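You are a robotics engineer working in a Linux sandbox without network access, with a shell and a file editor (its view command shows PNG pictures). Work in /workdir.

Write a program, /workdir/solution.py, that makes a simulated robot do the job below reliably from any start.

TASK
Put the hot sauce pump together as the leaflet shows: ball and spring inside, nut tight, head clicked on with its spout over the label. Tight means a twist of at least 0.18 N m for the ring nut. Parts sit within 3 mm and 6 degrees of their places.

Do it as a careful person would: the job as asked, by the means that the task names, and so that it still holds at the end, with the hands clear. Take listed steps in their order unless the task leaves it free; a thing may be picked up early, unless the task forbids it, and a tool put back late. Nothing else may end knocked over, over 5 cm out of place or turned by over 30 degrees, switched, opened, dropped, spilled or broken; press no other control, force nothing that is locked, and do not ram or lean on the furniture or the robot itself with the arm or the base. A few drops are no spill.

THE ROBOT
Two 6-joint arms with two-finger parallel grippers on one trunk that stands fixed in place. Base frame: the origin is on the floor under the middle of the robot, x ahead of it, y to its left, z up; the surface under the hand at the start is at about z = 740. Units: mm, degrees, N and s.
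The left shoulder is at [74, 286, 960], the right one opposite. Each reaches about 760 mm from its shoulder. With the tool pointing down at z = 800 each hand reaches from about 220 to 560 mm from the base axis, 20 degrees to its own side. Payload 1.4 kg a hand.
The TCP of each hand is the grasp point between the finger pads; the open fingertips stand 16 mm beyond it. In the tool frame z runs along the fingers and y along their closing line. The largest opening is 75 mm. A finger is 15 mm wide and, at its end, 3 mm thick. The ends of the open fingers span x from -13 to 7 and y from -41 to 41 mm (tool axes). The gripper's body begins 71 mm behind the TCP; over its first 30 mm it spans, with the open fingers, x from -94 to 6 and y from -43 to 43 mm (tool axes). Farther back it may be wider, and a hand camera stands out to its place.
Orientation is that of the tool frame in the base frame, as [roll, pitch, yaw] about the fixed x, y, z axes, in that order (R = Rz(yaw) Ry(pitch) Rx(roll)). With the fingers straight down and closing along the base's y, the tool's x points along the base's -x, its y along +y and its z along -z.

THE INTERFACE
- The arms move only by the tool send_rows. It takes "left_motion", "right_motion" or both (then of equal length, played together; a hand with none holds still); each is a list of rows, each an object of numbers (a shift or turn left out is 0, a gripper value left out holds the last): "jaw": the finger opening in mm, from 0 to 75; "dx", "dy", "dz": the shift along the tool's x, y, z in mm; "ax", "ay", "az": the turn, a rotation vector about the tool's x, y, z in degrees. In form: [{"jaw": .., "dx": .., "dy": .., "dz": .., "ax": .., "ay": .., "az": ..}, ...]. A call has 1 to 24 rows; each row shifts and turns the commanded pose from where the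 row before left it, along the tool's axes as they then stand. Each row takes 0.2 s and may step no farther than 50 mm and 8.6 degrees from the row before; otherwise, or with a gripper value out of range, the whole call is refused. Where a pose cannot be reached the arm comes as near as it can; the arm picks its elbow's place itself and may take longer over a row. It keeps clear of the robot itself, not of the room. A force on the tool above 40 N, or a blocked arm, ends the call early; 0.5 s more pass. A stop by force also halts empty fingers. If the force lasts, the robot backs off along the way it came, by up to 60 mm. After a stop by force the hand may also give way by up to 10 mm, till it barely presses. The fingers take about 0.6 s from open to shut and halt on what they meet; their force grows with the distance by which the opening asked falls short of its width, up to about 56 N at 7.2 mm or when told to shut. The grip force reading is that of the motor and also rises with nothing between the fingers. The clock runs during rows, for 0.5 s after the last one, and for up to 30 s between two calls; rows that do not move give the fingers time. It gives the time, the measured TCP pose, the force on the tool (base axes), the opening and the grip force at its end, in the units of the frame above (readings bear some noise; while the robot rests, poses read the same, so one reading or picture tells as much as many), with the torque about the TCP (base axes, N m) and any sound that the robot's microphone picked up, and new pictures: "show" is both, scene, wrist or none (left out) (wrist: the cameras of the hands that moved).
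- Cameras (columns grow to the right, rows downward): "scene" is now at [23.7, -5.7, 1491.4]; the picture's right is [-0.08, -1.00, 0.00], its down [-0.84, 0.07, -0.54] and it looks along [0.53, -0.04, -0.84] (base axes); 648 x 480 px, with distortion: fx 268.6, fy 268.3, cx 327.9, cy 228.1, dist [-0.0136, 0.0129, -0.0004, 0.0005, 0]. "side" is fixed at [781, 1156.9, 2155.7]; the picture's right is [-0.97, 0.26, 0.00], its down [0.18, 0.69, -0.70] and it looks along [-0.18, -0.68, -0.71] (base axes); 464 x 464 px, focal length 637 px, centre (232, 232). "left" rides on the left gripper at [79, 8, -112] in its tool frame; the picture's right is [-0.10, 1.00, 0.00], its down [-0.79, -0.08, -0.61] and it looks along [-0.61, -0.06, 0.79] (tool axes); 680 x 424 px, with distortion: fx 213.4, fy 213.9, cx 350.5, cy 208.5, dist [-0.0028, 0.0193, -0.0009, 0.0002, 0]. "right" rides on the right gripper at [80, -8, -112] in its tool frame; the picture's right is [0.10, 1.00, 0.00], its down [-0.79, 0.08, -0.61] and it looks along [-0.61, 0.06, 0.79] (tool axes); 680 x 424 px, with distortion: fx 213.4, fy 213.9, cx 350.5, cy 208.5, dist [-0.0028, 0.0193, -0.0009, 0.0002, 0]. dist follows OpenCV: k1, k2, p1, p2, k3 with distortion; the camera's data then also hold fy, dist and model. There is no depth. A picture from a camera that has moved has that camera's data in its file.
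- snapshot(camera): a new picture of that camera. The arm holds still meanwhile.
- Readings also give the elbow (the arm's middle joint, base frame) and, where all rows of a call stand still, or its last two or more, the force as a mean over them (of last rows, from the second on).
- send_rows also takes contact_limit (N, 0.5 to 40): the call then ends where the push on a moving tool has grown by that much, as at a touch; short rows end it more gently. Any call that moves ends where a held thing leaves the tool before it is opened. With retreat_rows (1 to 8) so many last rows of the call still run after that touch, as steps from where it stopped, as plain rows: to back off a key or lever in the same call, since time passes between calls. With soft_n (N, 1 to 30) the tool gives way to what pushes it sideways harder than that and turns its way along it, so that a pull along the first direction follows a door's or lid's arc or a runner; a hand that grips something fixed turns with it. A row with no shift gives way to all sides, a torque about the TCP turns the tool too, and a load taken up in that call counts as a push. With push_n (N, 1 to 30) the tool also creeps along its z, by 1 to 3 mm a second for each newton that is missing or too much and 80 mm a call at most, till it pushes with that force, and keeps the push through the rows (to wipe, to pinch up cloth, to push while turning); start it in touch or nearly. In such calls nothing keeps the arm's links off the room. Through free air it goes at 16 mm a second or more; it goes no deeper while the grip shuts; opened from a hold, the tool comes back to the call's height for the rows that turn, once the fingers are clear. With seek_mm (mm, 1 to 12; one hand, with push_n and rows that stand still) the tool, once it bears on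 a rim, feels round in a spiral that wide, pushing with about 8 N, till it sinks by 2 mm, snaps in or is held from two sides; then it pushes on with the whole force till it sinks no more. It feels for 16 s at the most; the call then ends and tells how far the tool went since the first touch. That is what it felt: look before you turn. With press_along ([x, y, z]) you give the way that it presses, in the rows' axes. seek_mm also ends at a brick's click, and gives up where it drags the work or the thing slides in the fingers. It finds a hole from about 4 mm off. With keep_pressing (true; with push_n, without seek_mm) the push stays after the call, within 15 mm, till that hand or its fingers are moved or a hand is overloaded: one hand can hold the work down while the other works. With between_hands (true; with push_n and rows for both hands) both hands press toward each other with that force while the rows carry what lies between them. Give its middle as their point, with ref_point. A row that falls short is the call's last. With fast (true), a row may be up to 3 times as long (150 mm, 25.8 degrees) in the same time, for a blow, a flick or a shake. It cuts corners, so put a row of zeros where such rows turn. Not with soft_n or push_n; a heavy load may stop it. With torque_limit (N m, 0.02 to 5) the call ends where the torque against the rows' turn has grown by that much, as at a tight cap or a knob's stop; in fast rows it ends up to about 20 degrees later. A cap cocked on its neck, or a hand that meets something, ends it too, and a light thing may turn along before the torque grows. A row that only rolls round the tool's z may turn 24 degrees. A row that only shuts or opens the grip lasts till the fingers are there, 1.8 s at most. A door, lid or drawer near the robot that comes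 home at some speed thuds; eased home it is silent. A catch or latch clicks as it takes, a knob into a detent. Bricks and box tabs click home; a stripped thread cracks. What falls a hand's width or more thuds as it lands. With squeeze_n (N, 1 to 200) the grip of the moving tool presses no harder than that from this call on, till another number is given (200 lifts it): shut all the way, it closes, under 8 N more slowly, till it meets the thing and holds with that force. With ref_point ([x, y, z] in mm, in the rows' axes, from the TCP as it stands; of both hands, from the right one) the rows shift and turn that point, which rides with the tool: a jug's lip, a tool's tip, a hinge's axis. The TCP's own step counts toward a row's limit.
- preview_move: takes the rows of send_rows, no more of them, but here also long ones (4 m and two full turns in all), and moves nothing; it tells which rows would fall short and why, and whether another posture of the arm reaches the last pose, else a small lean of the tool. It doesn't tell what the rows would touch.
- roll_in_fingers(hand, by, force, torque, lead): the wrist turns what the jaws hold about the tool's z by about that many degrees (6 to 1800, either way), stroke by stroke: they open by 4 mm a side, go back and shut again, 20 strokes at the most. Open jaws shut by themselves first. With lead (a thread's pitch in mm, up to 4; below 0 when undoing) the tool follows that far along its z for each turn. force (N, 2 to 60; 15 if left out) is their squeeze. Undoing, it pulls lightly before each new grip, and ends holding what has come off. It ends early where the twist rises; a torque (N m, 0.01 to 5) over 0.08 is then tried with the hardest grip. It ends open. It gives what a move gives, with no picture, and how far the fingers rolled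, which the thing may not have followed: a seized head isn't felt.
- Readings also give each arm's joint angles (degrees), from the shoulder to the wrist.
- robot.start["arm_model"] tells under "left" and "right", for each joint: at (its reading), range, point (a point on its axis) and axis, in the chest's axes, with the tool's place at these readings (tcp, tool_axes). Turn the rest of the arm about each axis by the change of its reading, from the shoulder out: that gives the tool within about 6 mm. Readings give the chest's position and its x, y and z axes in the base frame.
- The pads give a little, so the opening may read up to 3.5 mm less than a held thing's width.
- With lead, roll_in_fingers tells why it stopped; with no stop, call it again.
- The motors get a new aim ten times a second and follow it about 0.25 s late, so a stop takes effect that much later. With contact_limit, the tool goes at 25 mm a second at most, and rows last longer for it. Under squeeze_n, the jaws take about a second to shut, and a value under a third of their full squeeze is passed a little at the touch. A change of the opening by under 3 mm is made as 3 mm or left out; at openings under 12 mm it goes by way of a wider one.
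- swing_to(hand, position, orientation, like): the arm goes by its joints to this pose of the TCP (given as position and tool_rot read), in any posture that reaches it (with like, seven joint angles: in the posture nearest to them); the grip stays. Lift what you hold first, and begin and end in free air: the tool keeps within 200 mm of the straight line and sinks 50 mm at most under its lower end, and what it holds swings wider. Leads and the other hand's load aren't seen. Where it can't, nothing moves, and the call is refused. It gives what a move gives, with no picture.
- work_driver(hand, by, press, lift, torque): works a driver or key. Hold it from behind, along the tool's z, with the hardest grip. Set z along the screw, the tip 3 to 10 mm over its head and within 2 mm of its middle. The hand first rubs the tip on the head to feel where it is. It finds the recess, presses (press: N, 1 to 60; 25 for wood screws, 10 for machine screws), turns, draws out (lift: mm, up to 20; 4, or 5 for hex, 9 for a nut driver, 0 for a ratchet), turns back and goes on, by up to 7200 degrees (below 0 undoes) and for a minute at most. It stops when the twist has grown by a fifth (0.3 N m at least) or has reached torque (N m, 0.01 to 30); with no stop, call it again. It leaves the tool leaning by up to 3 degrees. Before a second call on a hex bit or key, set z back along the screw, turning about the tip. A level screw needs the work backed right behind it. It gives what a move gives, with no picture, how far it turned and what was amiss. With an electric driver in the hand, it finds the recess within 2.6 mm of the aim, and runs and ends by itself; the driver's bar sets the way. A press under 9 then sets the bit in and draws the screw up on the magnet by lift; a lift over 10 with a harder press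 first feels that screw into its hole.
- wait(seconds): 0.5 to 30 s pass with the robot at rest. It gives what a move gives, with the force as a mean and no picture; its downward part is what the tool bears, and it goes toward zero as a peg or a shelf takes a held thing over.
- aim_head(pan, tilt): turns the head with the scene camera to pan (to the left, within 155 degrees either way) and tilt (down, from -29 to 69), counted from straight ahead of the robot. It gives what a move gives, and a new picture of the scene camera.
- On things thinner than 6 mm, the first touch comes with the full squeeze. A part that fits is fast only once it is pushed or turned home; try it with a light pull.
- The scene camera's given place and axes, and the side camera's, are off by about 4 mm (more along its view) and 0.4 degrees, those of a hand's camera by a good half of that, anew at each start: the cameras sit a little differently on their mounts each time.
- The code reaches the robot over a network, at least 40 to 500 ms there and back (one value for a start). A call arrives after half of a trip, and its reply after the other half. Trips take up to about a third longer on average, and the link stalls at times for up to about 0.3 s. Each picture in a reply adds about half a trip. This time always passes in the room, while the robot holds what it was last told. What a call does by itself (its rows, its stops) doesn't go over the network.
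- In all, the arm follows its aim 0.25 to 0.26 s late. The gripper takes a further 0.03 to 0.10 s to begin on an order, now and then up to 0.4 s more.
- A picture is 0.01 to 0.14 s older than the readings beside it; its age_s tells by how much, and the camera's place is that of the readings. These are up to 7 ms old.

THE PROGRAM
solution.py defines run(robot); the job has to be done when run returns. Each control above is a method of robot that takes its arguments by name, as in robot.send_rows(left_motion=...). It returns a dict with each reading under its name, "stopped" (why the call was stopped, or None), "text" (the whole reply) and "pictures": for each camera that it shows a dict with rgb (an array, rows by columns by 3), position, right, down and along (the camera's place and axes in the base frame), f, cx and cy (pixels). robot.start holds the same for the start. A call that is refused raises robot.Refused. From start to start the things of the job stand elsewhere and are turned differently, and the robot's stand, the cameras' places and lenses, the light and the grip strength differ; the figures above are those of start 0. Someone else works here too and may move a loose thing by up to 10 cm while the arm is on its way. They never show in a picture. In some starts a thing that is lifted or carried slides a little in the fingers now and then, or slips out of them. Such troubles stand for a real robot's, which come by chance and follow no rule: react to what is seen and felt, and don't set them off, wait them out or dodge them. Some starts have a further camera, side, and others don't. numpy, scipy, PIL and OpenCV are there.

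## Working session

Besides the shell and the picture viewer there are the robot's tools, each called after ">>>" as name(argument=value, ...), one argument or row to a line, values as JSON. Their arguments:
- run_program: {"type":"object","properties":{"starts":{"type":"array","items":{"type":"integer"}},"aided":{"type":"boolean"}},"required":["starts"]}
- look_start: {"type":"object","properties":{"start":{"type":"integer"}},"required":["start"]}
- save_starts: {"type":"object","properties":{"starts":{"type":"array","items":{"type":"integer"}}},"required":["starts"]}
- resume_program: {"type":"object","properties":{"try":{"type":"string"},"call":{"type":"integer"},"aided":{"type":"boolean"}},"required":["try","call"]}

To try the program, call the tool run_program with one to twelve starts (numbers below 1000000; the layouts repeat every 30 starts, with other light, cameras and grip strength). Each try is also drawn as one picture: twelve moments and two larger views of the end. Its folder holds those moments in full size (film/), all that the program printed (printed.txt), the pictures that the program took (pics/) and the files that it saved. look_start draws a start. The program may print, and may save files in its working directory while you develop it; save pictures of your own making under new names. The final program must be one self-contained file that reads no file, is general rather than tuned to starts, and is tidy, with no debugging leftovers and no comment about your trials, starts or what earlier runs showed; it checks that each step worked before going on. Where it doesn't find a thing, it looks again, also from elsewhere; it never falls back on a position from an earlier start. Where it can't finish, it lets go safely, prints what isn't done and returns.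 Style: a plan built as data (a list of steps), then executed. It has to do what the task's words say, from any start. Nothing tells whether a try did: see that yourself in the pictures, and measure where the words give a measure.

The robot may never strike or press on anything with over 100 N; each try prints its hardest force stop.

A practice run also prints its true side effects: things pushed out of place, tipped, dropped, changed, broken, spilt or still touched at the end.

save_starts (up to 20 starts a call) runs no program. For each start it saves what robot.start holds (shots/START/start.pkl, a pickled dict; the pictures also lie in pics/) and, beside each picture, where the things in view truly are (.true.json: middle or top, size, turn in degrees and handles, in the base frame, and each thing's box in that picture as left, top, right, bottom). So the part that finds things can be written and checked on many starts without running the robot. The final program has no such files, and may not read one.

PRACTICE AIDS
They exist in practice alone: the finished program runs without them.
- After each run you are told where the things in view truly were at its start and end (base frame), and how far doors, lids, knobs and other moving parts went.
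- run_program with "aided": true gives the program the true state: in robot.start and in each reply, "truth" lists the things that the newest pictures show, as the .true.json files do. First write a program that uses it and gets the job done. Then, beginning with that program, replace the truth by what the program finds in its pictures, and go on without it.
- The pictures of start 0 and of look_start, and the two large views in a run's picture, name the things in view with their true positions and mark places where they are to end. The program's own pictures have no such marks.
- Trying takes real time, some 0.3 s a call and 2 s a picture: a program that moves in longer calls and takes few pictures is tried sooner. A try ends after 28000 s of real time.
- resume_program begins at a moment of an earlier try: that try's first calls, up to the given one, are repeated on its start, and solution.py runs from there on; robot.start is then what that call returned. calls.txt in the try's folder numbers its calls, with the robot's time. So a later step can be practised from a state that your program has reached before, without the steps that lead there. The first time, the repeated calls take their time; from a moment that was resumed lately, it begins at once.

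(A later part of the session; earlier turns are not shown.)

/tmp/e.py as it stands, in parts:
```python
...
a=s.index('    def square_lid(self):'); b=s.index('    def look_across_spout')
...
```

```bash
cd /workdir && f=runs/058_start4006/out.txt; n=$(grep -n "fit head" $f | head -1 | cut -d: -f1); sed -n "$n,\$p" $f | sed -E 's/([0-9]\.[0-9])[0-9]+/\1/g' | cut -c1-210 | head -150
```

```text
  [397 1255s] fit head left 24.3 0.0
    pic 172 l head 0.7
    pic 173 l head 0.7
    pic 174 l head 0.6
  [406 1279s] pick miss [-0.4 -1.8  -2.4]
    pic 175 l head 0.6
  [407 1283s] pick miss [-0.2 -1.0 -1.3]
  [409 1286s] grip 36.7 59.2
    pic 176 l head 0.7
   after pick head [498, 202] z[775, 805] yaw88.0 tilt0
      shifted head 0.0->0.5 [  0.6   4.3  -3.0 -16.7   1.4  -2.5 ]
    pic 177 l lid 0.8 head 0.0 plunger 0.4
    pic 178 l lid 0.8 head 0.5
  [415 1308s] brought 106 [-1.6   0.4 -2.6  0.2   0.5 -0.0]
    pic 179 l lid 0.8 head 0.4
  [416 1312s] brought 86 [-1.1  0.0 -0.1  0.    0.0 -0.0]
    pic 180 l lid 0.8 head 0.4
  [417 1316s] brought 86 [-0.9  0.9 -1.5  0.1  0.1  0.1]
    pic 181 l lid 0.8 head 0.5
  [418 1320s] brought 86 [-0.0 -0.5  0.8 -0.0 -0.0  0.0]
    pic 182 l lid 0.8 head 0.4
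  [419 1324s] brought 73 [ 1.4 -0.5  8.1 -0.4  -1.1 -0.4]
    pic 183 l lid 0.8 head 0.4
    pic 184 l lid 0.8 head 0.4
  [423 1347s] brought 73 [ 2.3 -0.0  6.7 -0.1  -1.1  0.0]
    pic 185 l lid 0.8 head 0.5
  [425 1354s] brought 106 [-0.6  0.1 -1.4 -0.0  0.0 -0.0]
    pic 186 l lid 0.9 head 0.6 plunger 0.4
    pic 187 l lid 0.8 head 0.6 plunger 0.4
    pic 188 l lid 0.8 head 0.5
  [432 1369s] brought 106 [ 0.0 -0.7 -2.0  0.1  0.2 -0.0]
    pic 189 l lid 0.8 head 0.4
  [433 1373s] brought 86 [-1.7  1.2 -1.8  0.1  0.2  0.0]
    pic 190 l lid 0.8 head 0.5
  [434 1377s] brought 86 [-0.2 -0.2  1.0  0.    0.0  0.1]
    pic 191 l lid 0.8 head 0.4
  [435 1381s] brought 73 [ 1.8 -0.7  8.6  -0.5 -1.1 -0.1]
    pic 192 l lid 0.8 head 0.4
    pic 193 l lid 0.8 head 0.4
  [439 1404s] brought 73 [ 2.4 -0.1  7.6 -0.4 -1.2  0.1]
    pic 194 l lid 0.8 head 0.5
  [441 1411s] brought 106 [-0.0  0.0 -0.0 -0.2  0.0  0.4 ]
      shifted lid 0.6->0.7 [-0.3  0.0  0.2  0.    0.0  0.1]
    pic 195 l lid 0.7 head 0.7 plunger 0.3
    pic 196 l lid 0.7 head 0.6
    pic 197 l lid 0.9 head 0.5
  [448 1427s] brought 106 [-1.2 -0.6 -1.7  0.1  0.2 -0.1 ]
    pic 198 l lid 0.8 head 0.4
  [449 1431s] brought 86 [-1.1 -0.0 -1.2  0.1   0.1  0.0]
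    pic 199 l lid 0.8 head 0.4
  [450 1435s] brought 86 [-0.8  0.0 -0.5 -0.0  0.1  0.1]
    pic 200 l lid 0.8 head 0.4
  [451 1440s] brought 86 [-0.5 -0.4 -0.3 -0.0 -0.0 -0.1]
    pic 201 l lid 0.9 head 0.4
  [452 1444s] brought 73 [ 1.9 -0.4  9.1 -0.4 -1.4 -0.2]
    pic 202 l lid 0.8 head 0.4
    pic 203 l lid 0.8 head 0.4
  [456 1466s] brought 73 [ 2.6 -0.1  8.1 -0.2 -1.1  0.0]
    pic 204 l lid 0.8 head 0.5
  [458 1473s] brought 106 [ 0.4 -0.0  0.9  -0.0  0.0 -0.1]
    pic 205 l lid 0.7 head 0.7 plunger 0.3
    pic 206 l lid 0.7 head 0.6
    pic 207 l lid 0.8 head 0.5
  [465 1489s] brought 106 [-1.0  1.2 -3.7   0.2  0.5  0.1 ]
    pic 208 l lid 0.8 head 0.4
  [466 1494s] brought 86 [-0.8 -0.5 -1.7  0.1  0.1 -0.0]
    pic 209 l lid 0.8 head 0.4
  [467 1498s] brought 86 [-0.7  0.2 -1.4  0.1  0.2 -0.  ]
    pic 210 l lid 0.8 head 0.4
  [468 1502s] brought 86 [-0.8 -0.1 -0.5  0.0  0.0 -0.  ]
    pic 211 l lid 0.8 head 0.5
  [469 1506s] brought 86 [ 0.0 -1.3  1.9 -0.3 -0.1  0.2]
    pic 212 l lid 0.8 head 0.4
  [470 1510s] brought 86 [-1.1  0.4 -1.5  0.0  0.1 -0.1]
    pic 213 l lid 0.8 head 0.4
  [471 1514s] brought 86 [-0.2 -0.0 -1.3 -0.    0.0  0.0]
    pic 214 l lid 0.8 head 0.4
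  [472 1518s] brought 73 [ 1.9 -0.7   9.6 -0.6 -1.3 -0.1]
    pic 215 l lid 0.9 head 0.4
    pic 216 l lid 0.9 head 0.4
  [476 1541s] brought 73 [ 2.6 -0.0  8.7 -0.1 -1.2 -0.1]
    pic 217 l lid 0.8 head 0.4
  [478 1548s] brought 106 [ 0.5   0.0  1.8 -0.1 -0.0 -0.1]
    pic 218 l lid 0.6 head 0.7 plunger 0.3
    pic 219 l lid 0.7 head 0.6
    pic 220 l lid 0.8 head 0.5
  [485 1563s] brought 106 [-0.5  0.8 -2.7  0.2  0.3  0.0]
    pic 221 l lid 0.8 head 0.5
  [486 1568s] brought 86 [-0.6 -0.4  -0.4 -0.0 -0.0  0.1]
    pic 222 l lid 0.8 head 0.4
  [487 1572s] brought 86 [ 0.   -0.0 -0.1  0.0  0.0 -0.  ]
    pic 223 l lid 0.9 head 0.4
  [488 1576s] brought 73 [ 1.8 -0.6  9.5  -0.4 -1.2 -0.0]
    pic 224 l lid 0.9 head 0.4
    pic 225 l lid 0.9 head 0.4
  [492 1599s] brought 73 [ 2.5  0.3  8.5  -0.0 -1.5 -0.1 ]
    pic 226 l lid 0.8 head 0.4
  [494 1606s] brought 106 [ 0.1  0.4 -1.0  0.0  0.1  0.2]
  !! TROUBLE the head does not go in @ insert < install < fit < carry_out < carry_out
click the head on: the head does not go in
  recover; truth: lid [309, 46] z[845, 875] yaw-127.0 tilt0 | jar [308, 46] z[740, 853] yaw-127.0 tilt0 | nut [309, 46] z[861, 882] yaw-172.0 tilt0 | head [272, 71] z[917, 980] yaw-124.0 tilt18 | collar [308, 4
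    pic 227 l lid 0.9 head 0.5 plunger 0.3
    pic 228 l head 0.7
    pic 229 l head 0.7
    pic 230 l head 0.7
  [503 1630s] set down [ 1.1 -0.6 22.0 -1.5  0.4  0.2 ]
      shifted head 0.3->0.8 [ 0.4  2.8 11.3 -5.   -0.3  2.6]
    pic 231 l head 0.8
  [504 1634s] set down [-4.3 -1.0  4.9 -1.6 -0.1  0.2]
   STOPPED send_rows stopped in row 1 (left hand): the force on the tool passed its limit at 40 N (the readings are from after the stop); the commanded pose is now the measured one
    pic 232 l head 0.9
   after set_down head [388, 172] z[740, 769] yaw30.0 tilt0
  [509 1642s] fit head left 28.1 0.0
    pic 233 l lid 0.9 head 0.7
    pic 234 l head 0.7
    pic 235 l head 0.7
  [515 1657s] pick miss [-1.5 -0.6 -1.2]
  [517 1660s] grip 36.4 59.5
    pic 236 l lid 0.9 head 0.7
   after pick head [390, 172] z[775, 805] yaw31.0 tilt1
    pic 237 l lid 0.8 head 0.0 plunger 0.4
    pic 238 l lid 0.8 head 0.5
  [523 1681s] brought 106 [-0.8  0.3 -2.7  0.3  0.4 -0.2 ]
    pic 239 l lid 0.8 head 0.4
  [524 1686s] brought 86 [-0.6  0.9 -0.3 -0.0  0.1  0.0]
    pic 240 l lid 0.8 head 0.4
  [525 1690s] brought 86 [-0.6 -0.2  -0.3  0.0  0.    0.2]
    pic 241 l lid 0.8 head 0.4
  [526 1694s] brought 86 [-1.1  0.7 -0.3   0.1  0.1 -0.0]
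    pic 242 l lid 0.8 head 0.4
  [527 1698s] brought 86 [-0.1 -0.4 -1.0  0.0 -0.0 -0.1]
    pic 243 l lid 0.8 head 0.4
  [528 1702s] brought 73 [ 1.8 -0.7  8.3 -0.4 -1.0 -0.2]
    pic 244 l lid 0.8 head 0.4
    pic 245 l lid 0.8 head 0.3
  [532 1725s] brought 73 [ 2.3 -0.2  7.4 -0.4 -1.0 -0.0]
    pic 246 l lid 0.8 head 0.4
  [534 1732s] brought 106 [ 0.7  0.6 -0.7  0.0  0.0  0.1]
    pic 247 l lid 0.9 head 0.6 plunger 0.4
    pic 248 l lid 0.8 head 0.6 plunger 0.4
    pic 249 l lid 0.8 head 0.4
  [541 1746s] brought 106 [ 0.4 -0.4 -3.4  0.3  0.2 -0.1]
    pic 250 l lid 0.8 head 0.4
  [542 1751s] brought 86 [-1.    0.1 -0.3   0.    0.0  0.2]
    pic 251 l lid 0.8 head 0.4
  [543 1755s] brought 86 [-0.5  0.3  0.1 -0.    0.0 -0.  ]
    pic 252 l lid 0.8 head 0.4
  [544 1759s] brought 86 [-0.1  0.1  -0.0 -0.0 -0.0  0.1]
    pic 253 l lid 0.8 head 0.4
  [545 1763s] brought 73 [ 1.9 -0.7  9.6 -0.4 -1.2 -0.1]
```

```bash
cd /workdir && grep -n -i "stop" runs/058_start4006/calls.txt | cut -c1-260 | tail -12; cat src/g_rig.py
```

```text
# --------------------------------------------------------------------------- moving the arms
# Postures are true joint angles; the motors are told them less the joint offsets known so far.
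# The joints stick, so moves that must end accurately carry a fading shake that frees them.

STIFFNESS = np.array([1.4, 1.4, 1.4, 0.175, 0.175, 0.175])     # N m a degree
SHAKE = np.array([0.6, 1.5, -1.5, 1.4, 1.1, 2.2])
ROW_NAMES = ("dx", "dy", "dz", "ax", "ay", "az")
ROWS_A_CALL = 24
OPEN = 75.0


class Trouble(Exception):
    """A step did not go as it should."""


def between(a, b, share):
    return nudged(a, share * gap(b, a))


class Rig:
    def __init__(self, robot, world):
        self.robot, self.world = robot, world
        self.reply, self.aim, self.goal, self.trim = None, {}, {}, {hand: np.zeros(6) for hand in HANDS}
        self.sounds = ""
        self.take(robot.start)
        for hand in HANDS:
            self.lose_aim(hand)

    def take(self, reply, shaken=None):
        self.reply = reply
        self.sounds += reply.get("text", "").partition("heard:")[2].partition("\n")[0]
        for hand in HANDS:
            self.world.arm_moved(hand, np.delete(np.array(reply[hand + "_joint angles"], float), 2), hand == shaken)
        return reply

    def width(self, hand):
        return self.reply[hand + "_width"]

    def target(self, hand):
        """The tool pose that the arm was last sent to."""
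        return tool_pose(hand, self.goal[hand])

    def read_pose(self, hand):
        axes = Rotation.from_euler("xyz", self.reply[hand + "_tool_rot"], degrees=True).as_matrix()
        return frame(self.reply[hand + "_position"], axes)

    def lose_aim(self, hand):
        """After a move that the robot ended by itself, carry on from where the arm stands."""
        self.aim[hand] = tool_pose(hand, self.world.joints[hand])
        self.goal[hand] = self.world.posture(hand)

    def motor_angles(self, hand, postures):
        return np.clip(postures - self.world.error[hand][:6] + self.trim[hand], JOINT_LOW + 0.5, JOINT_HIGH - 0.5)

    def play(self, hand, postures, extra=0.0, jaw=None, shaken=False, **options):
        """Send one row for each posture, with extra degrees on top of each."""
        postures = np.array(postures)
        rows = []
        for pose in tool_pose(hand, self.motor_angles(hand, postures) + extra):
            step = inverse(self.aim[hand]) @ pose
            count = math.ceil(max(norm(step[:3, 3]) / 48, norm(turn_of(step)) / 8.3, 0.1))
            for share in np.arange(count):
                part = inverse(between(np.eye(4), step, share / count)) @ between(np.eye(4), step, (share + 1) / count)
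                rows.append(dict(zip(ROW_NAMES, map(float, np.r_[part[:3, 3], turn_of(part)]))))
            self.aim[hand] = pose
        self.goal[hand] = postures[-1]
        if jaw is not None:
            rows[0]["jaw"] = float(jaw)
        show = options.pop("show", "none")
        for first in range(0, len(rows), ROWS_A_CALL):
            last = first + ROWS_A_CALL >= len(rows)
            reply = self.robot.send_rows(**{hand + "_motion": rows[first:first + ROWS_A_CALL]}, **options,
                                         show=show if last else "none")
            self.take(reply, hand if shaken else None)
            if reply["stopped"]:
                self.lose_aim(hand)
                raise Trouble(f"the {hand} arm stopped: {reply['stopped']}")
        return reply

    def hold(self, hand, count=1, **options):
        """Rows that leave the aim where it is."""
        row = {"dz": 0.0} if "jaw" not in options else {"jaw": float(options.pop("jaw"))}
        reply = self.take(self.robot.send_rows(**{hand + "_motion": [row] * count}, **options))
        if reply["stopped"]:
            self.lose_aim(hand)
        return reply

    def set_jaw(self, hand, opening, **options):
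        """Open or shut the fingers; a stop halts them, so the order is then given again."""
        for _ in range(3):
            if not self.hold(hand, 3, jaw=np.clip(opening, 0, OPEN), **options)["stopped"]:
                break

    def anchor(self, hand):
        """Tell the robot the aim outright, so that later rows start from a known pose."""
        angles = self.motor_angles(hand, self.goal[hand])
        pose = tool_pose(hand, angles)
        try:
            self.take(self.robot.swing_to(
                hand=hand, position=pose[:3, 3].tolist(), like=np.insert(angles, 2, 0.0).tolist(),
                orientation=Rotation.from_matrix(pose[:3, :3]).as_euler("xyz", degrees=True).tolist()))
            self.aim[hand] = pose
        except self.robot.Refused:
            pass

    def line_to(self, hand, pose, pace):
        """Postures along the straight line from the present goal to a tool pose."""
        start = self.target(hand)
        step = gap(pose, start)
        count = math.ceil(max(norm(step[:3]) / pace, norm(step[3:]) / (pace / 4), 0.1))
        postures = posture_for(hand, np.array([nudged(start, step * (i + 1) / count) for i in range(count)]))
        if room_in_joints(postures).min() < -2:
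            raise Trouble(f"the {hand} arm cannot reach that far")
        return postures

    def ease(self, hand, pose, pace=6.0, shake=1.0, fade=14, force=(0, 0, 0), **options):
        """Go straight to a pose, exerting the force, under a shake that then fades out."""
        postures = self.line_to(hand, pose, pace)
        postures = np.r_[postures, np.tile(postures[-1], (fade + 1, 1))]
        left = np.arange(len(postures))[::-1]
        beat = np.where((left[:, None] + np.array([1, 0, 0, 0, 1, 1])) // 2 % 2, 1, -1)
        size = SHAKE + (0, max(0.0, math.sin(math.radians(postures[-1, 1])) - 0.4), 0, 0, 0, 0)
        extra = shake * size * beat * np.minimum(left / fade, 1)[:, None] ** 0.8
        return self.play(hand, postures, extra + self.yielding(hand, postures[-1], force), shaken=True, **options)

    def feel_down(self, hand):
        """Let the robot feel for the hole under what the hand holds."""
        down = -self.world.pose(hand)[2, :3]
        self.hold(hand, 3, push_n=8, seek_mm=5, press_along=down.tolist())
        self.lose_aim(hand)
        self.anchor(hand)

    def learn_sag(self, hand):
        """After an eased move in free air: aim off by part of what the joints still fall short."""
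        short = self.goal[hand] - self.world.joints[hand] - self.world.error[hand][:6]
        step = np.clip(short, -1.5, 1.5) * (0.3 + 0.5 * short ** 2 / (short ** 2 + 0.3))
        self.trim[hand] = np.clip(self.trim[hand] + step, -2.5, 2.5)

    def yielding(self, hand, posture, force):
        """Degrees by which to aim beyond a posture so that the TCP exerts this force."""
        tcp = tool_pose(hand, posture)[:3, 3]
        torques = [joint_sign(hand, i) * axes[:, JOINT_AXIS[i]] @ np.cross(tcp - place, force) / 1000
                   for i, (place, axes) in enumerate(joint_frames(hand, posture))]
        return torques / STIFFNESS
```

```bash
cd /workdir && f=runs/058_start4006/out.txt; n=$(grep -n "fit head" $f | head -1 | cut -d: -f1); sed -n "$n,\$p" $f | sed -E 's/([0-9]\.[0-9])[0-9]+/\1/g' | grep -v "^    pic" | cut -c1-330 | tail -n +62 | grep -v "brought 86" | head -90; cat dev/pv.py; cat src/d_parts.py
```

```text
  [532 1725s] brought 73 [ 2.3 -0.2  7.4 -0.4 -1.0 -0.0]
  [534 1732s] brought 106 [ 0.7  0.6 -0.7  0.0  0.0  0.1]
  [541 1746s] brought 106 [ 0.4 -0.4 -3.4  0.3  0.2 -0.1]
  [545 1763s] brought 73 [ 1.9 -0.7  9.6 -0.4 -1.2 -0.1]
  [549 1786s] brought 73 [ 2.5 -0.2  7.8  -0.2 -1.1 -0.2]
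  [551 1793s] brought 106 [-0.3  1.1 -0.4  0.0  0.0  0.0]
  [558 1808s] brought 106 [-1.3  0.9 -3.9  0.4  0.5  0.0]
  [562 1825s] brought 73 [ 2.0 -0.7  9.5 -0.2 -1.3 -0.3]
  [566 1848s] brought 73 [ 2.3 -0.1  8.5 -0.3 -1.2 -0.2]
  [568 1855s] brought 106 [-0.4  0.8 -1.6   0.1  0.2 -0.0]
  [575 1871s] brought 106 [-0.6  0.0 -0.5  -0.0  0.2  0.1]
  [577 1880s] brought 73 [ 1.9 -0.7  9.6 -0.4 -1.1 -0.1 ]
  [581 1903s] brought 73 [ 2.4 -0.3  8.9 -0.3 -1.1 -0.2]
  [583 1909s] brought 106 [-0.2  0.8 -1.0  0.1  0.2   0.0]
  [590 1925s] brought 106 [-0.9 -0.3 -2.3  0.0  0.2  0.0]
  [593 1938s] brought 73 [ 1.6 -0.5  9.9 -0.6 -1.2  0.0]
  [597 1961s] brought 73 [ 2.4 -0.3  8.9 -0.2 -1.1 -0.0]
  [599 1968s] brought 106 [ 0.5 -0.6  0.6 -0.0  0.0  0.0]
  !! TROUBLE the head does not go in @ insert < install < fit < carry_out < carry_out
click the head on: the head does not go in
  recover; truth: lid [309, 46] z[845, 875] yaw-127.0 tilt0 | jar [308, 46] z[740, 853] yaw-127.0 tilt0 | nut [309, 46] z[861, 882] yaw-172.0 tilt0 | head [272, 70] z[920, 981] yaw-125.0 tilt18 | collar [309, 45] z[882, 896] yaw96.0 tilt0 | barrel [309, 46] z[774, 878] yaw-103.0 tilt0 | plunger [309, 45] z[845, 926] yaw98.0 tilt
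  [608 1992s] set down [ 1.9 -1.2  20.6 -1.7  0.2  0.1]
      shifted head 0.3->0.8 [ 0.3  2.6 11.8 -3.9  0.1  2.5]
  [609 1997s] set down [-1.6 -1.9  4.3 -1.8 -0.9  0.2]
   STOPPED send_rows stopped in row 1 (left hand): the force on the tool passed its limit at 40 N (the readings are from after the stop); the commanded pose is now the measured one
   after set_down head [390, 170] z[740, 769] yaw30.0 tilt0
  [614 2005s] fit head left 29.4 0.0
  [620 2021s] pick miss [0.5  0.5 1.1]
  [622 2024s] grip 36.7 60.5
   after pick head [384, 168] z[771, 801] yaw25.0 tilt1
  [628 2044s] brought 106 [-0.1  0.7 -1.2  0.1  0.0  0.0]
  [632 2061s] brought 73 [ 1.1  -0.3  3.2 -0.2 -0.3 -0.0]
  [633 2063s] pressed 10 [0.9, -1.9, 11.1] 
  [634 2065s] pressed 16 [0.1, -0.6, 16.9] 
  [635 2067s] pressed 21 [-0.7, 1.1, 19.1] 
   SOUND ['heard: snap']
  [636 2069s] pressed 25 [-2.1, 1.9, 21.4]  snap
  TRUTH head [274, 71] z[909, 942] yaw-126.0 tilt2 | jar [308, 46] z[740, 853] yaw-127.0 tilt0 | plunger [309, 46] z[845, 926] yaw98.0 tilt0 cpu 32
CKPT 11 call 640
===== turn the spout over the label
  [642 2085s] lid 0.9 [-0.0 -0.0 -0.   -0.1  0.3  0.  ]
  [646 2096s] lid 0.5 [-0.0 -0.0 -0.   -0.1  0.1  0.  ]
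  [646 2096s] square [ 0.    0.    1.2 -0.1  0.1  0.  ]
  [655 2118s] spout [ 3.0 -1.5  0.0 -1.8 -0.1   0.7] 66.9
  [661 2133s] pick miss [ 0.1  0.4 -0.3]
  [663 2135s] grip 36.4 59.9
  [669 2152s] lid 0.9 [-0.0 -0.0 -0.0 -0.3  0.5  0.  ]
  [672 2162s] lid 0.4 [-0.0 -0.0 -0.   -0.4  0.0  0.  ]
  [672 2162s] square [ 0.    0.    0.2 -0.4  0.0 -0.  ]
  [681 2184s] spout [ 1.6 -0.2  0.   -2.3 -0.7  0.2] 66.5
  [687 2198s] pick miss [-0.4  1.   -0.2]
  [689 2201s] grip 36.4 59.7
  [695 2218s] lid 0.8 [-0.0 -0.0 -0.0 -0.4   0.6  0.  ]
  [698 2227s] lid 0.5 [-0.0 -0.0 -0.0 -0.4  0.3  0.  ]
  [698 2227s] square [ 0.    0.   -0.1 -0.4  0.3 -0.  ]
  [707 2249s] spout [ 1.0  0.4  0.   -2.3 -0.8 -0.9] 67.0
  TRUTH head [272, 74] z[907, 942] yaw-128.0 tilt3 | jar [308, 46] z[740, 853] yaw-127.0 tilt0 | plunger [306, 47] z[845, 927] yaw96.0 tilt1 cpu 6
CKPT 12 call 707
===== take the hands away
  TRUTH lid [307, 46] z[845, 875] yaw-127.0 tilt0
     | board [395, -268] z[740, 784] yaw-62.0 tilt0
     | jar [308, 46] z[740, 853] yaw-127.0 tilt0
     | leaflet [808, -12] z[740, 1005] yaw-98.0 tilt0
     | nut [307, 46] z[861, 882] yaw-136.0 tilt0
     | head [272, 74] z[907, 942] yaw-128.0 tilt3
     | collar [306, 47] z[882, 896] yaw132.0 tilt0
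     | barrel [307, 47] z[774, 878] yaw-81.0 tilt0
     | plunger [306, 47] z[845, 927] yaw96.0 tilt1
     | spring [308, 45] z[805, 845] yaw131.0 tilt0
     | ball [307, 44] z[785, 801] yaw-159.0 tilt4 cpu 0
CKPT 13 call 709
The pump is together.
import sys,glob,cv2,numpy as np
d='/workdir/runs/%s_start%s/pics/'%tuple(sys.argv[1].split(':')); cols=int(sys.argv[2]); sc=float(sys.argv[3]); ims=[]
for n in sys.argv[4:]:
    f=sorted(glob.glob(d+'%03d_*.png'%int(n)))[0]; i=cv2.resize((255*(cv2.imread(f)[::-1,::-1]/255.)**.8).astype(np.uint8),None,fx=sc,fy=sc,interpolation=cv2.INTER_AREA); cv2.putText(i,f.split('/')[-1][:5],(3,16),0,.6,(0,255,255),2); ims.append(i)
while len(ims)%cols: ims.append(np.zeros_like(ims[0]))
cv2.imwrite('/workdir/v/a.png',np.vstack([np.hstack(ims[i:i+cols]) for i in range(0,len(ims),cols)]))
# --------------------------------------------------------------------------- the things of the job
# Each thing's frame has its origin at the middle of its foot and z up along its axis.


@dataclass
class Pinch:
    height: float               # where on the thing's axis the pads take it
    width: float
    depth: float                # how far behind the fingertips that point lies
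    floor: float = 1.0          # the fingertips stay above this height
    squeeze: float = 30.0
    out: float = 0.0            # how far along the spout that point lies instead
    endwise: bool = False       # the pads take it by its ends
    bulges: tuple = ()          # the heights of wider sections, on which the fingers must not close
    gape: float = 1.0           # the share of the usual room that the open fingers leave round it

    def point(self):
        return self.height * Z - self.out * Y


@dataclass
class Stance:
    """A way to put a thing on a level surface."""
    levels: tuple               # the heights at which it is looked for then, the lowest first
    pinches: tuple = ()
    tilt: float = 0.0           # about its x
    height: float = 0.0         # of its foot's middle
    topples: bool = False       # let go in this stance, it falls upright
    handicap: float = 0.0       # the score that its fits lose by faint inner edges


@dataclass
class Kind:
    shape: Shape
    height: float
    radius: float
    cue: str                    # what makes it stand out from the table
    stances: list               # upright first, then each one a regrip farther from that
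    symmetry: float = 0.0       # the turn about z that maps it onto itself; 0: any
    plate: float = 0.0          # the height of a flat top on which other things may stand

    @property
    def pinch(self):
        return next(iter(self.stances[0].pinches), None)


def tube(start, end, radius):
    start, end = np.array(start, float), np.array(end, float)
    return Round(radius, 0, norm(end - start), rims="", at=frame(start, swing_onto(Z, end - start)))


def socket(x, y, radius, top):
    return Round(radius, 14, top, radius - 3, rims="high", at=frame((x, y, 0)))


JAR, LID, BARREL, BALL, SPRING, PLUNGER, NUT, COLLAR, HEAD, BOARD, LEAFLET = (
    "jar", "lid", "barrel", "ball", "spring", "plunger", "nut", "collar", "head", "board", "leaflet")
KINDS = {
    LID: Kind(Shape([Block(56, 76, 8, 12, creases=False), Round(21, 12, 30, 17.1)], DARK), 30, 94, "dark",
              [Stance((11,), [Pinch(22, 42, 7, floor=13.5, squeeze=200)])], symmetry=180, plate=12),
    BOARD: Kind(Shape([Block(80, 65, 0, 14), socket(-45, 35.5, 15, 44), socket(45, 35.5, 17, 26),
                       socket(-45, -35.5, 16.5, 26)], BLUE), 44, 103, "blue", [Stance((13,))], symmetry=360, plate=14),
    JAR: Kind(Shape([Pot(55, 75, 0, 113)], BRIGHT), 113, 93, "texture",
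              [Stance((112,), [Pinch(102, 4, 8, squeeze=200)])], symmetry=180),
    LEAFLET: Kind(Shape([Block(210, 25, 0, 306, at=frame(axes=turn(-30 * X)) @ frame(25 * Y)),
                         Block(225, 120, 0, 5, at=frame(115 * Y))]), 265, 290, "white", [Stance((8,))], symmetry=360),
    NUT: Kind(Shape([Round(25.2, 0, 20.5, 21.5, mouths="low"), Round(22, 17, 20.5, 8.05, "", "high")], DARK), 21, 25, "dark",
              [Stance((18,), [Pinch(11, 50, 7, floor=2, squeeze=45)]),
               Stance((25,), [Pinch(10, 50, 7, floor=2, squeeze=45), Pinch(10.2, 20.5, -4, endwise=True)], 90, 25.2),
               Stance((18,), [Pinch(8, 50, 7, floor=-9, squeeze=45)], 180, 20.5, handicap=0.09)]),
    HEAD: Kind(Shape([Turned(((0, 0), (16.05, 0), (16, 13), (18.85, 20.2), (18.8, 26.4), (12, 28.3), (0, 29))),
                      Round(10, 0, 10, 7.3, "", "low"), tube((0, -19, 19), (0, -86, 19), 5.9),
                      tube((0, -98.25, 12), (0, -98.25, 0), 5.9)], RED), 29, 105, "red",
               [Stance((21,), [Pinch(22, 38, 10, squeeze=200)]),
                Stance((), (), -55, 14, topples=True),
                Stance((9,), [Pinch(13, 11.8, 7, floor=-9, squeeze=45, out=95), Pinch(6, 32, 6, floor=-9)], 177, 29)],
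               symmetry=360),
    COLLAR: Kind(Shape([Round(12, 0, 14, 8.3)], RED), 14, 12, "red",
                 [Stance((9,), [Pinch(7, 24, 5.5, floor=0)]),
                  Stance((10,), [Pinch(7, 24, 5, floor=0), Pinch(7, 14, 4, endwise=True)], 90, 12)]),
    BARREL: Kind(Shape([Turned(((0, -2.5), (9.2, -2.5), (11.8, 2), (11.8, 21.5), (16.4, 28), (16.4, 30))),
                        Round(16.4, 30, 101.5, 14.3, rims=""), Round(19.8, 101.5, 104, 14.3)]), 104, 20, "pale",
                 [Stance((10, 102.5, 102.5), [Pinch(102.7, 39.6, 8, squeeze=40)]),
                  Stance((13,), [Pinch(height, 32.4, 8, bulges=(103,)) for height in (58, 76, 38)], 87.3, 14.9)]),
    PLUNGER: Kind(Shape([Round(13.2, 0, 15.4), Round(6.85, 15.4, 81, rims="high")]), 81, 13, "pale",
                  [Stance((10, 45, 76), [Pinch(66, 13.8, 10, squeeze=40)]),
                   Stance((11,), [Pinch(height, 13.8, 5, squeeze=40, bulges=(2, 15)) for height in (48, 68, 30)],
                          94.5, 13.3)]),
    SPRING: Kind(Shape([Round(11.7, 1.2, 38.9)], WIRY), 40, 11.5, "texture",
                 [Stance((8, 32), [Pinch(31, 23, 9)]),
                  Stance((10,), [Pinch(22, 23, 7), Pinch(33, 23, 7), Pinch(20, 39, 5, squeeze=8, endwise=True)], 90, 11.5)]),
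    BALL: Kind(Shape([Sphere(7, frame((0, 0, 7)))], WIRY), 14, 7, "glint",
               [Stance((7,), [Pinch(7, 14, 4.5, floor=-1, squeeze=20)])]),
}
BULKY = (LID, BOARD, JAR, LEAFLET)
RIM = np.array([(x, y, 119) for x in np.linspace(-55, 55, 5) for y in np.linspace(-75, 75, 7) if abs(x) > 50 or abs(y) > 70])
LABEL = np.array([(x, -75, z) for x in np.linspace(-36, 36, 9) for z in (55, 62, 71, 78)], float)
```

```bash
cd /workdir && python dev/pv.py 058:4006 2 1.0 176 177 178 186 236 237 && cat dev/hook.py | head -120; cat dev/hook2.py
```

```text
_carry_out=carry_out
def carry_out(worker,step):
    print('=====',step.what); t=time.process_time(); r=_carry_out(worker,step)
    n=step.fitting.part if step.fitting else HEAD if 'spout' in step.what else JAR
    print('  TRUTH',tt(*(KINDS if step in (PLAN[0],PLAN[-1]) else dict.fromkeys([n,JAR,PLUNGER if n in (NUT,COLLAR,HEAD) else n,NUT if 'nut' in step.what else n]))).replace(' | ','\n     | ' if step in (PLAN[0],PLAN[-1]) else ' | '),'cpu %.0f'%(time.process_time()-t))
    if step is PLAN[0]: print('  FOUND',' | '.join('%s %s'%(k,worker.world.pose(k)[:2,3].round()) for k in worker.world.known()))
    if step in PLAN: ckpt(worker,str(PLAN.index(step)))
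    return r
for _c,_k,_i in ((Handler,'pick',0),(Handler,'set_down',1),(Handler,'drag_jar',None)):
    def _w(f=getattr(_c,_k),k=_k,i=_i):
        def g(self,*a,**kw):
            try: return f(self,*a,**kw)
            finally: print('   after',k,tt(JAR if i is None else a[i]))
        return g
    setattr(_c,_k,_w())
_ti=Trouble.__init__
def _tinit(s,*a): _ti(s,*a); print('  !! TROUBLE',*a,'@',' < '.join(f.name for f in traceback.extract_stack()[-2:-8:-1] if f.name not in ('g','_s')))
Trouble.__init__=_tinit
_rec=Handler.recover
def _r2(self):
    e=sys.exc_info(); print('  recover; truth:',tt(*[n for n in KINDS if n not in (LEAFLET,BOARD)])); return _rec(self)
Handler.recover=_r2
def _traced(f):
    def g(*a):
        try: return f(*a)
        except Trouble: raise
        except Exception: print('  !! EXC'); traceback.print_exc(file=sys.stdout); raise
    return g
for _st in PLAN: _st.skill=_traced(_st.skill)
Handler.recover=_traced(Handler.recover)Traceback (most recent call last):
  File "/workdir/dev/pv.py", line 4, in <module>
    f=sorted(glob.glob(d+'%03d_*.png'%int(n)))[0]; i=cv2.resize((255*(cv2.imread(f)[::-1,::-1]/255.)**.8).astype(np.uint8),None,fx=sc,fy=sc,interpolation=cv2.INTER_AREA); cv2.putText(i,f.split('/')[-1][:5],(3,16),0,.6,(0,255,255),2); ims.append(i)
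      ~~~~~~~~~~~~~~~~~~~~~~~~~~~~~~~~~~~~~~~~^^^
IndexError: list index out of range
```

View /workdir/v/a.png

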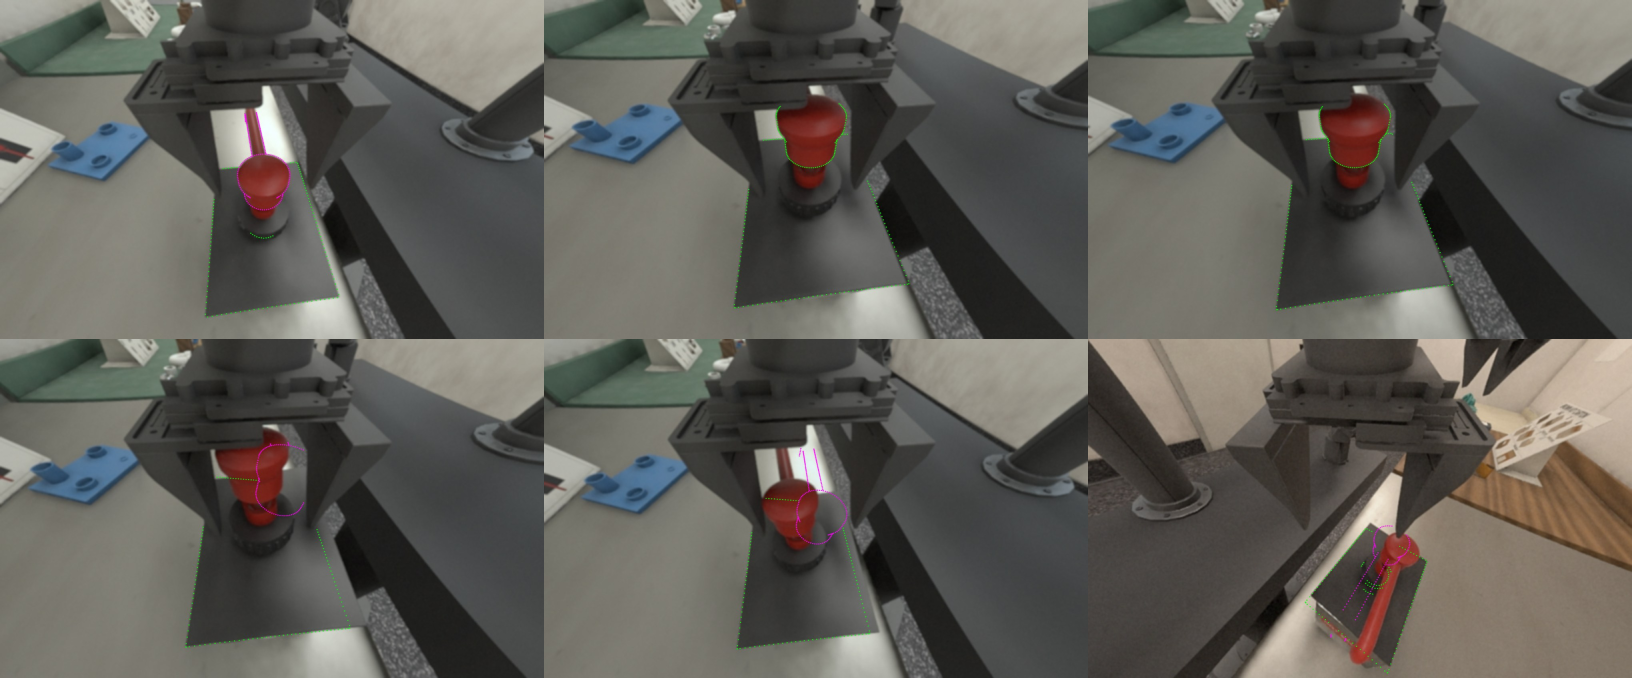

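```bash
cd /workdir && ls runs/058_start4006 | grep -v "^p[0-9]\|^[0-9]" | head; ls runs/058_start4006 | grep -E "17[6-8]" ; ls runs/058_start4006/pics | wc -l; ls runs/058_start4006/pics | tail -3; grep -n "imwrite" -B12 -A5 dev/hook.py | head -70
```

```text
calls.txt
ck_0.pkl
ck_1.pkl
ck_10.pkl
ck_11.pkl
ck_12.pkl
ck_13.pkl
ck_2.pkl
ck_3.pkl
ck_4.pkl
o176.jpg
o177.jpg
o178.jpg
w176.pkl
w177.pkl
w178.pkl
648
769_left.png
772_left.json
772_left.png
37-    elif f.score>max(Dev.fits[name].score+.07,.5): print('      shifted',name,'%.2f->%.2f'%(Dev.fits[name].score,f.score),gap(f.pose,Dev.fits[name].pose)); Dev.fits[name]=f
38-    return f
39-World.fit=_f
40-_study=Eyes.study
41-def _s(self,hand,*a,**k):
42-    Dev.fits={}; Dev.n+=1
43-    if Dev.keep: pickle.dump((hand,{k:v for k,v in self.rig.reply.items() if k!='pictures'}|{'pictures':{hand:self.rig.reply['pictures'][hand]}},self.world),open('w%03d.pkl'%Dev.n,'wb'))
44-    Dev.studying=True; r=_study(self,hand,*a,**k); v=self.view; Dev.studying=False
45-    im=cv2.resize((255*(v.colour[:,:,::-1]/255.)**.75).astype(np.uint8),None,fx=2,fy=2,interpolation=cv2.INTER_CUBIC)
46-    for n,f in Dev.fits.items():
47-        if f.edges is None: continue
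48-        for p in f.edges.pixels*2+.5: cv2.circle(im,tuple((p*8).astype(int)),7,(0,255,0) if f.score>GOOD_FIT else (255,0,255),-1,cv2.LINE_AA,3)
49:    cv2.imwrite('o%03d.jpg'%Dev.n,im[::-1,::-1],[1,88])
50-    print('    pic',Dev.n,hand[0],' '.join('%s %.2f'%x for x in self.scores.items())); return r
51-Eyes.study=_s
52-def _bare(v):
53-    v=copy.copy(v); v.__dict__={k:x for k,x in v.__dict__.items() if k in ('focal','centre','lens','free')}; return v
54-def ckpt(w,tag):
```

```bash
cd /workdir && python - <<'P'
import cv2,numpy as np
ims=[cv2.resize(cv2.imread('runs/058_start4006/o%03d.jpg'%n),None,fx=.6,fy=.6,interpolation=cv2.INTER_AREA) for n in (176,177,178,186,237,238)]
cv2.imwrite('v/a.png',np.vstack([np.hstack(ims[i:i+2]) for i in (0,2,4)]))
P
```

```text
(no output)
```

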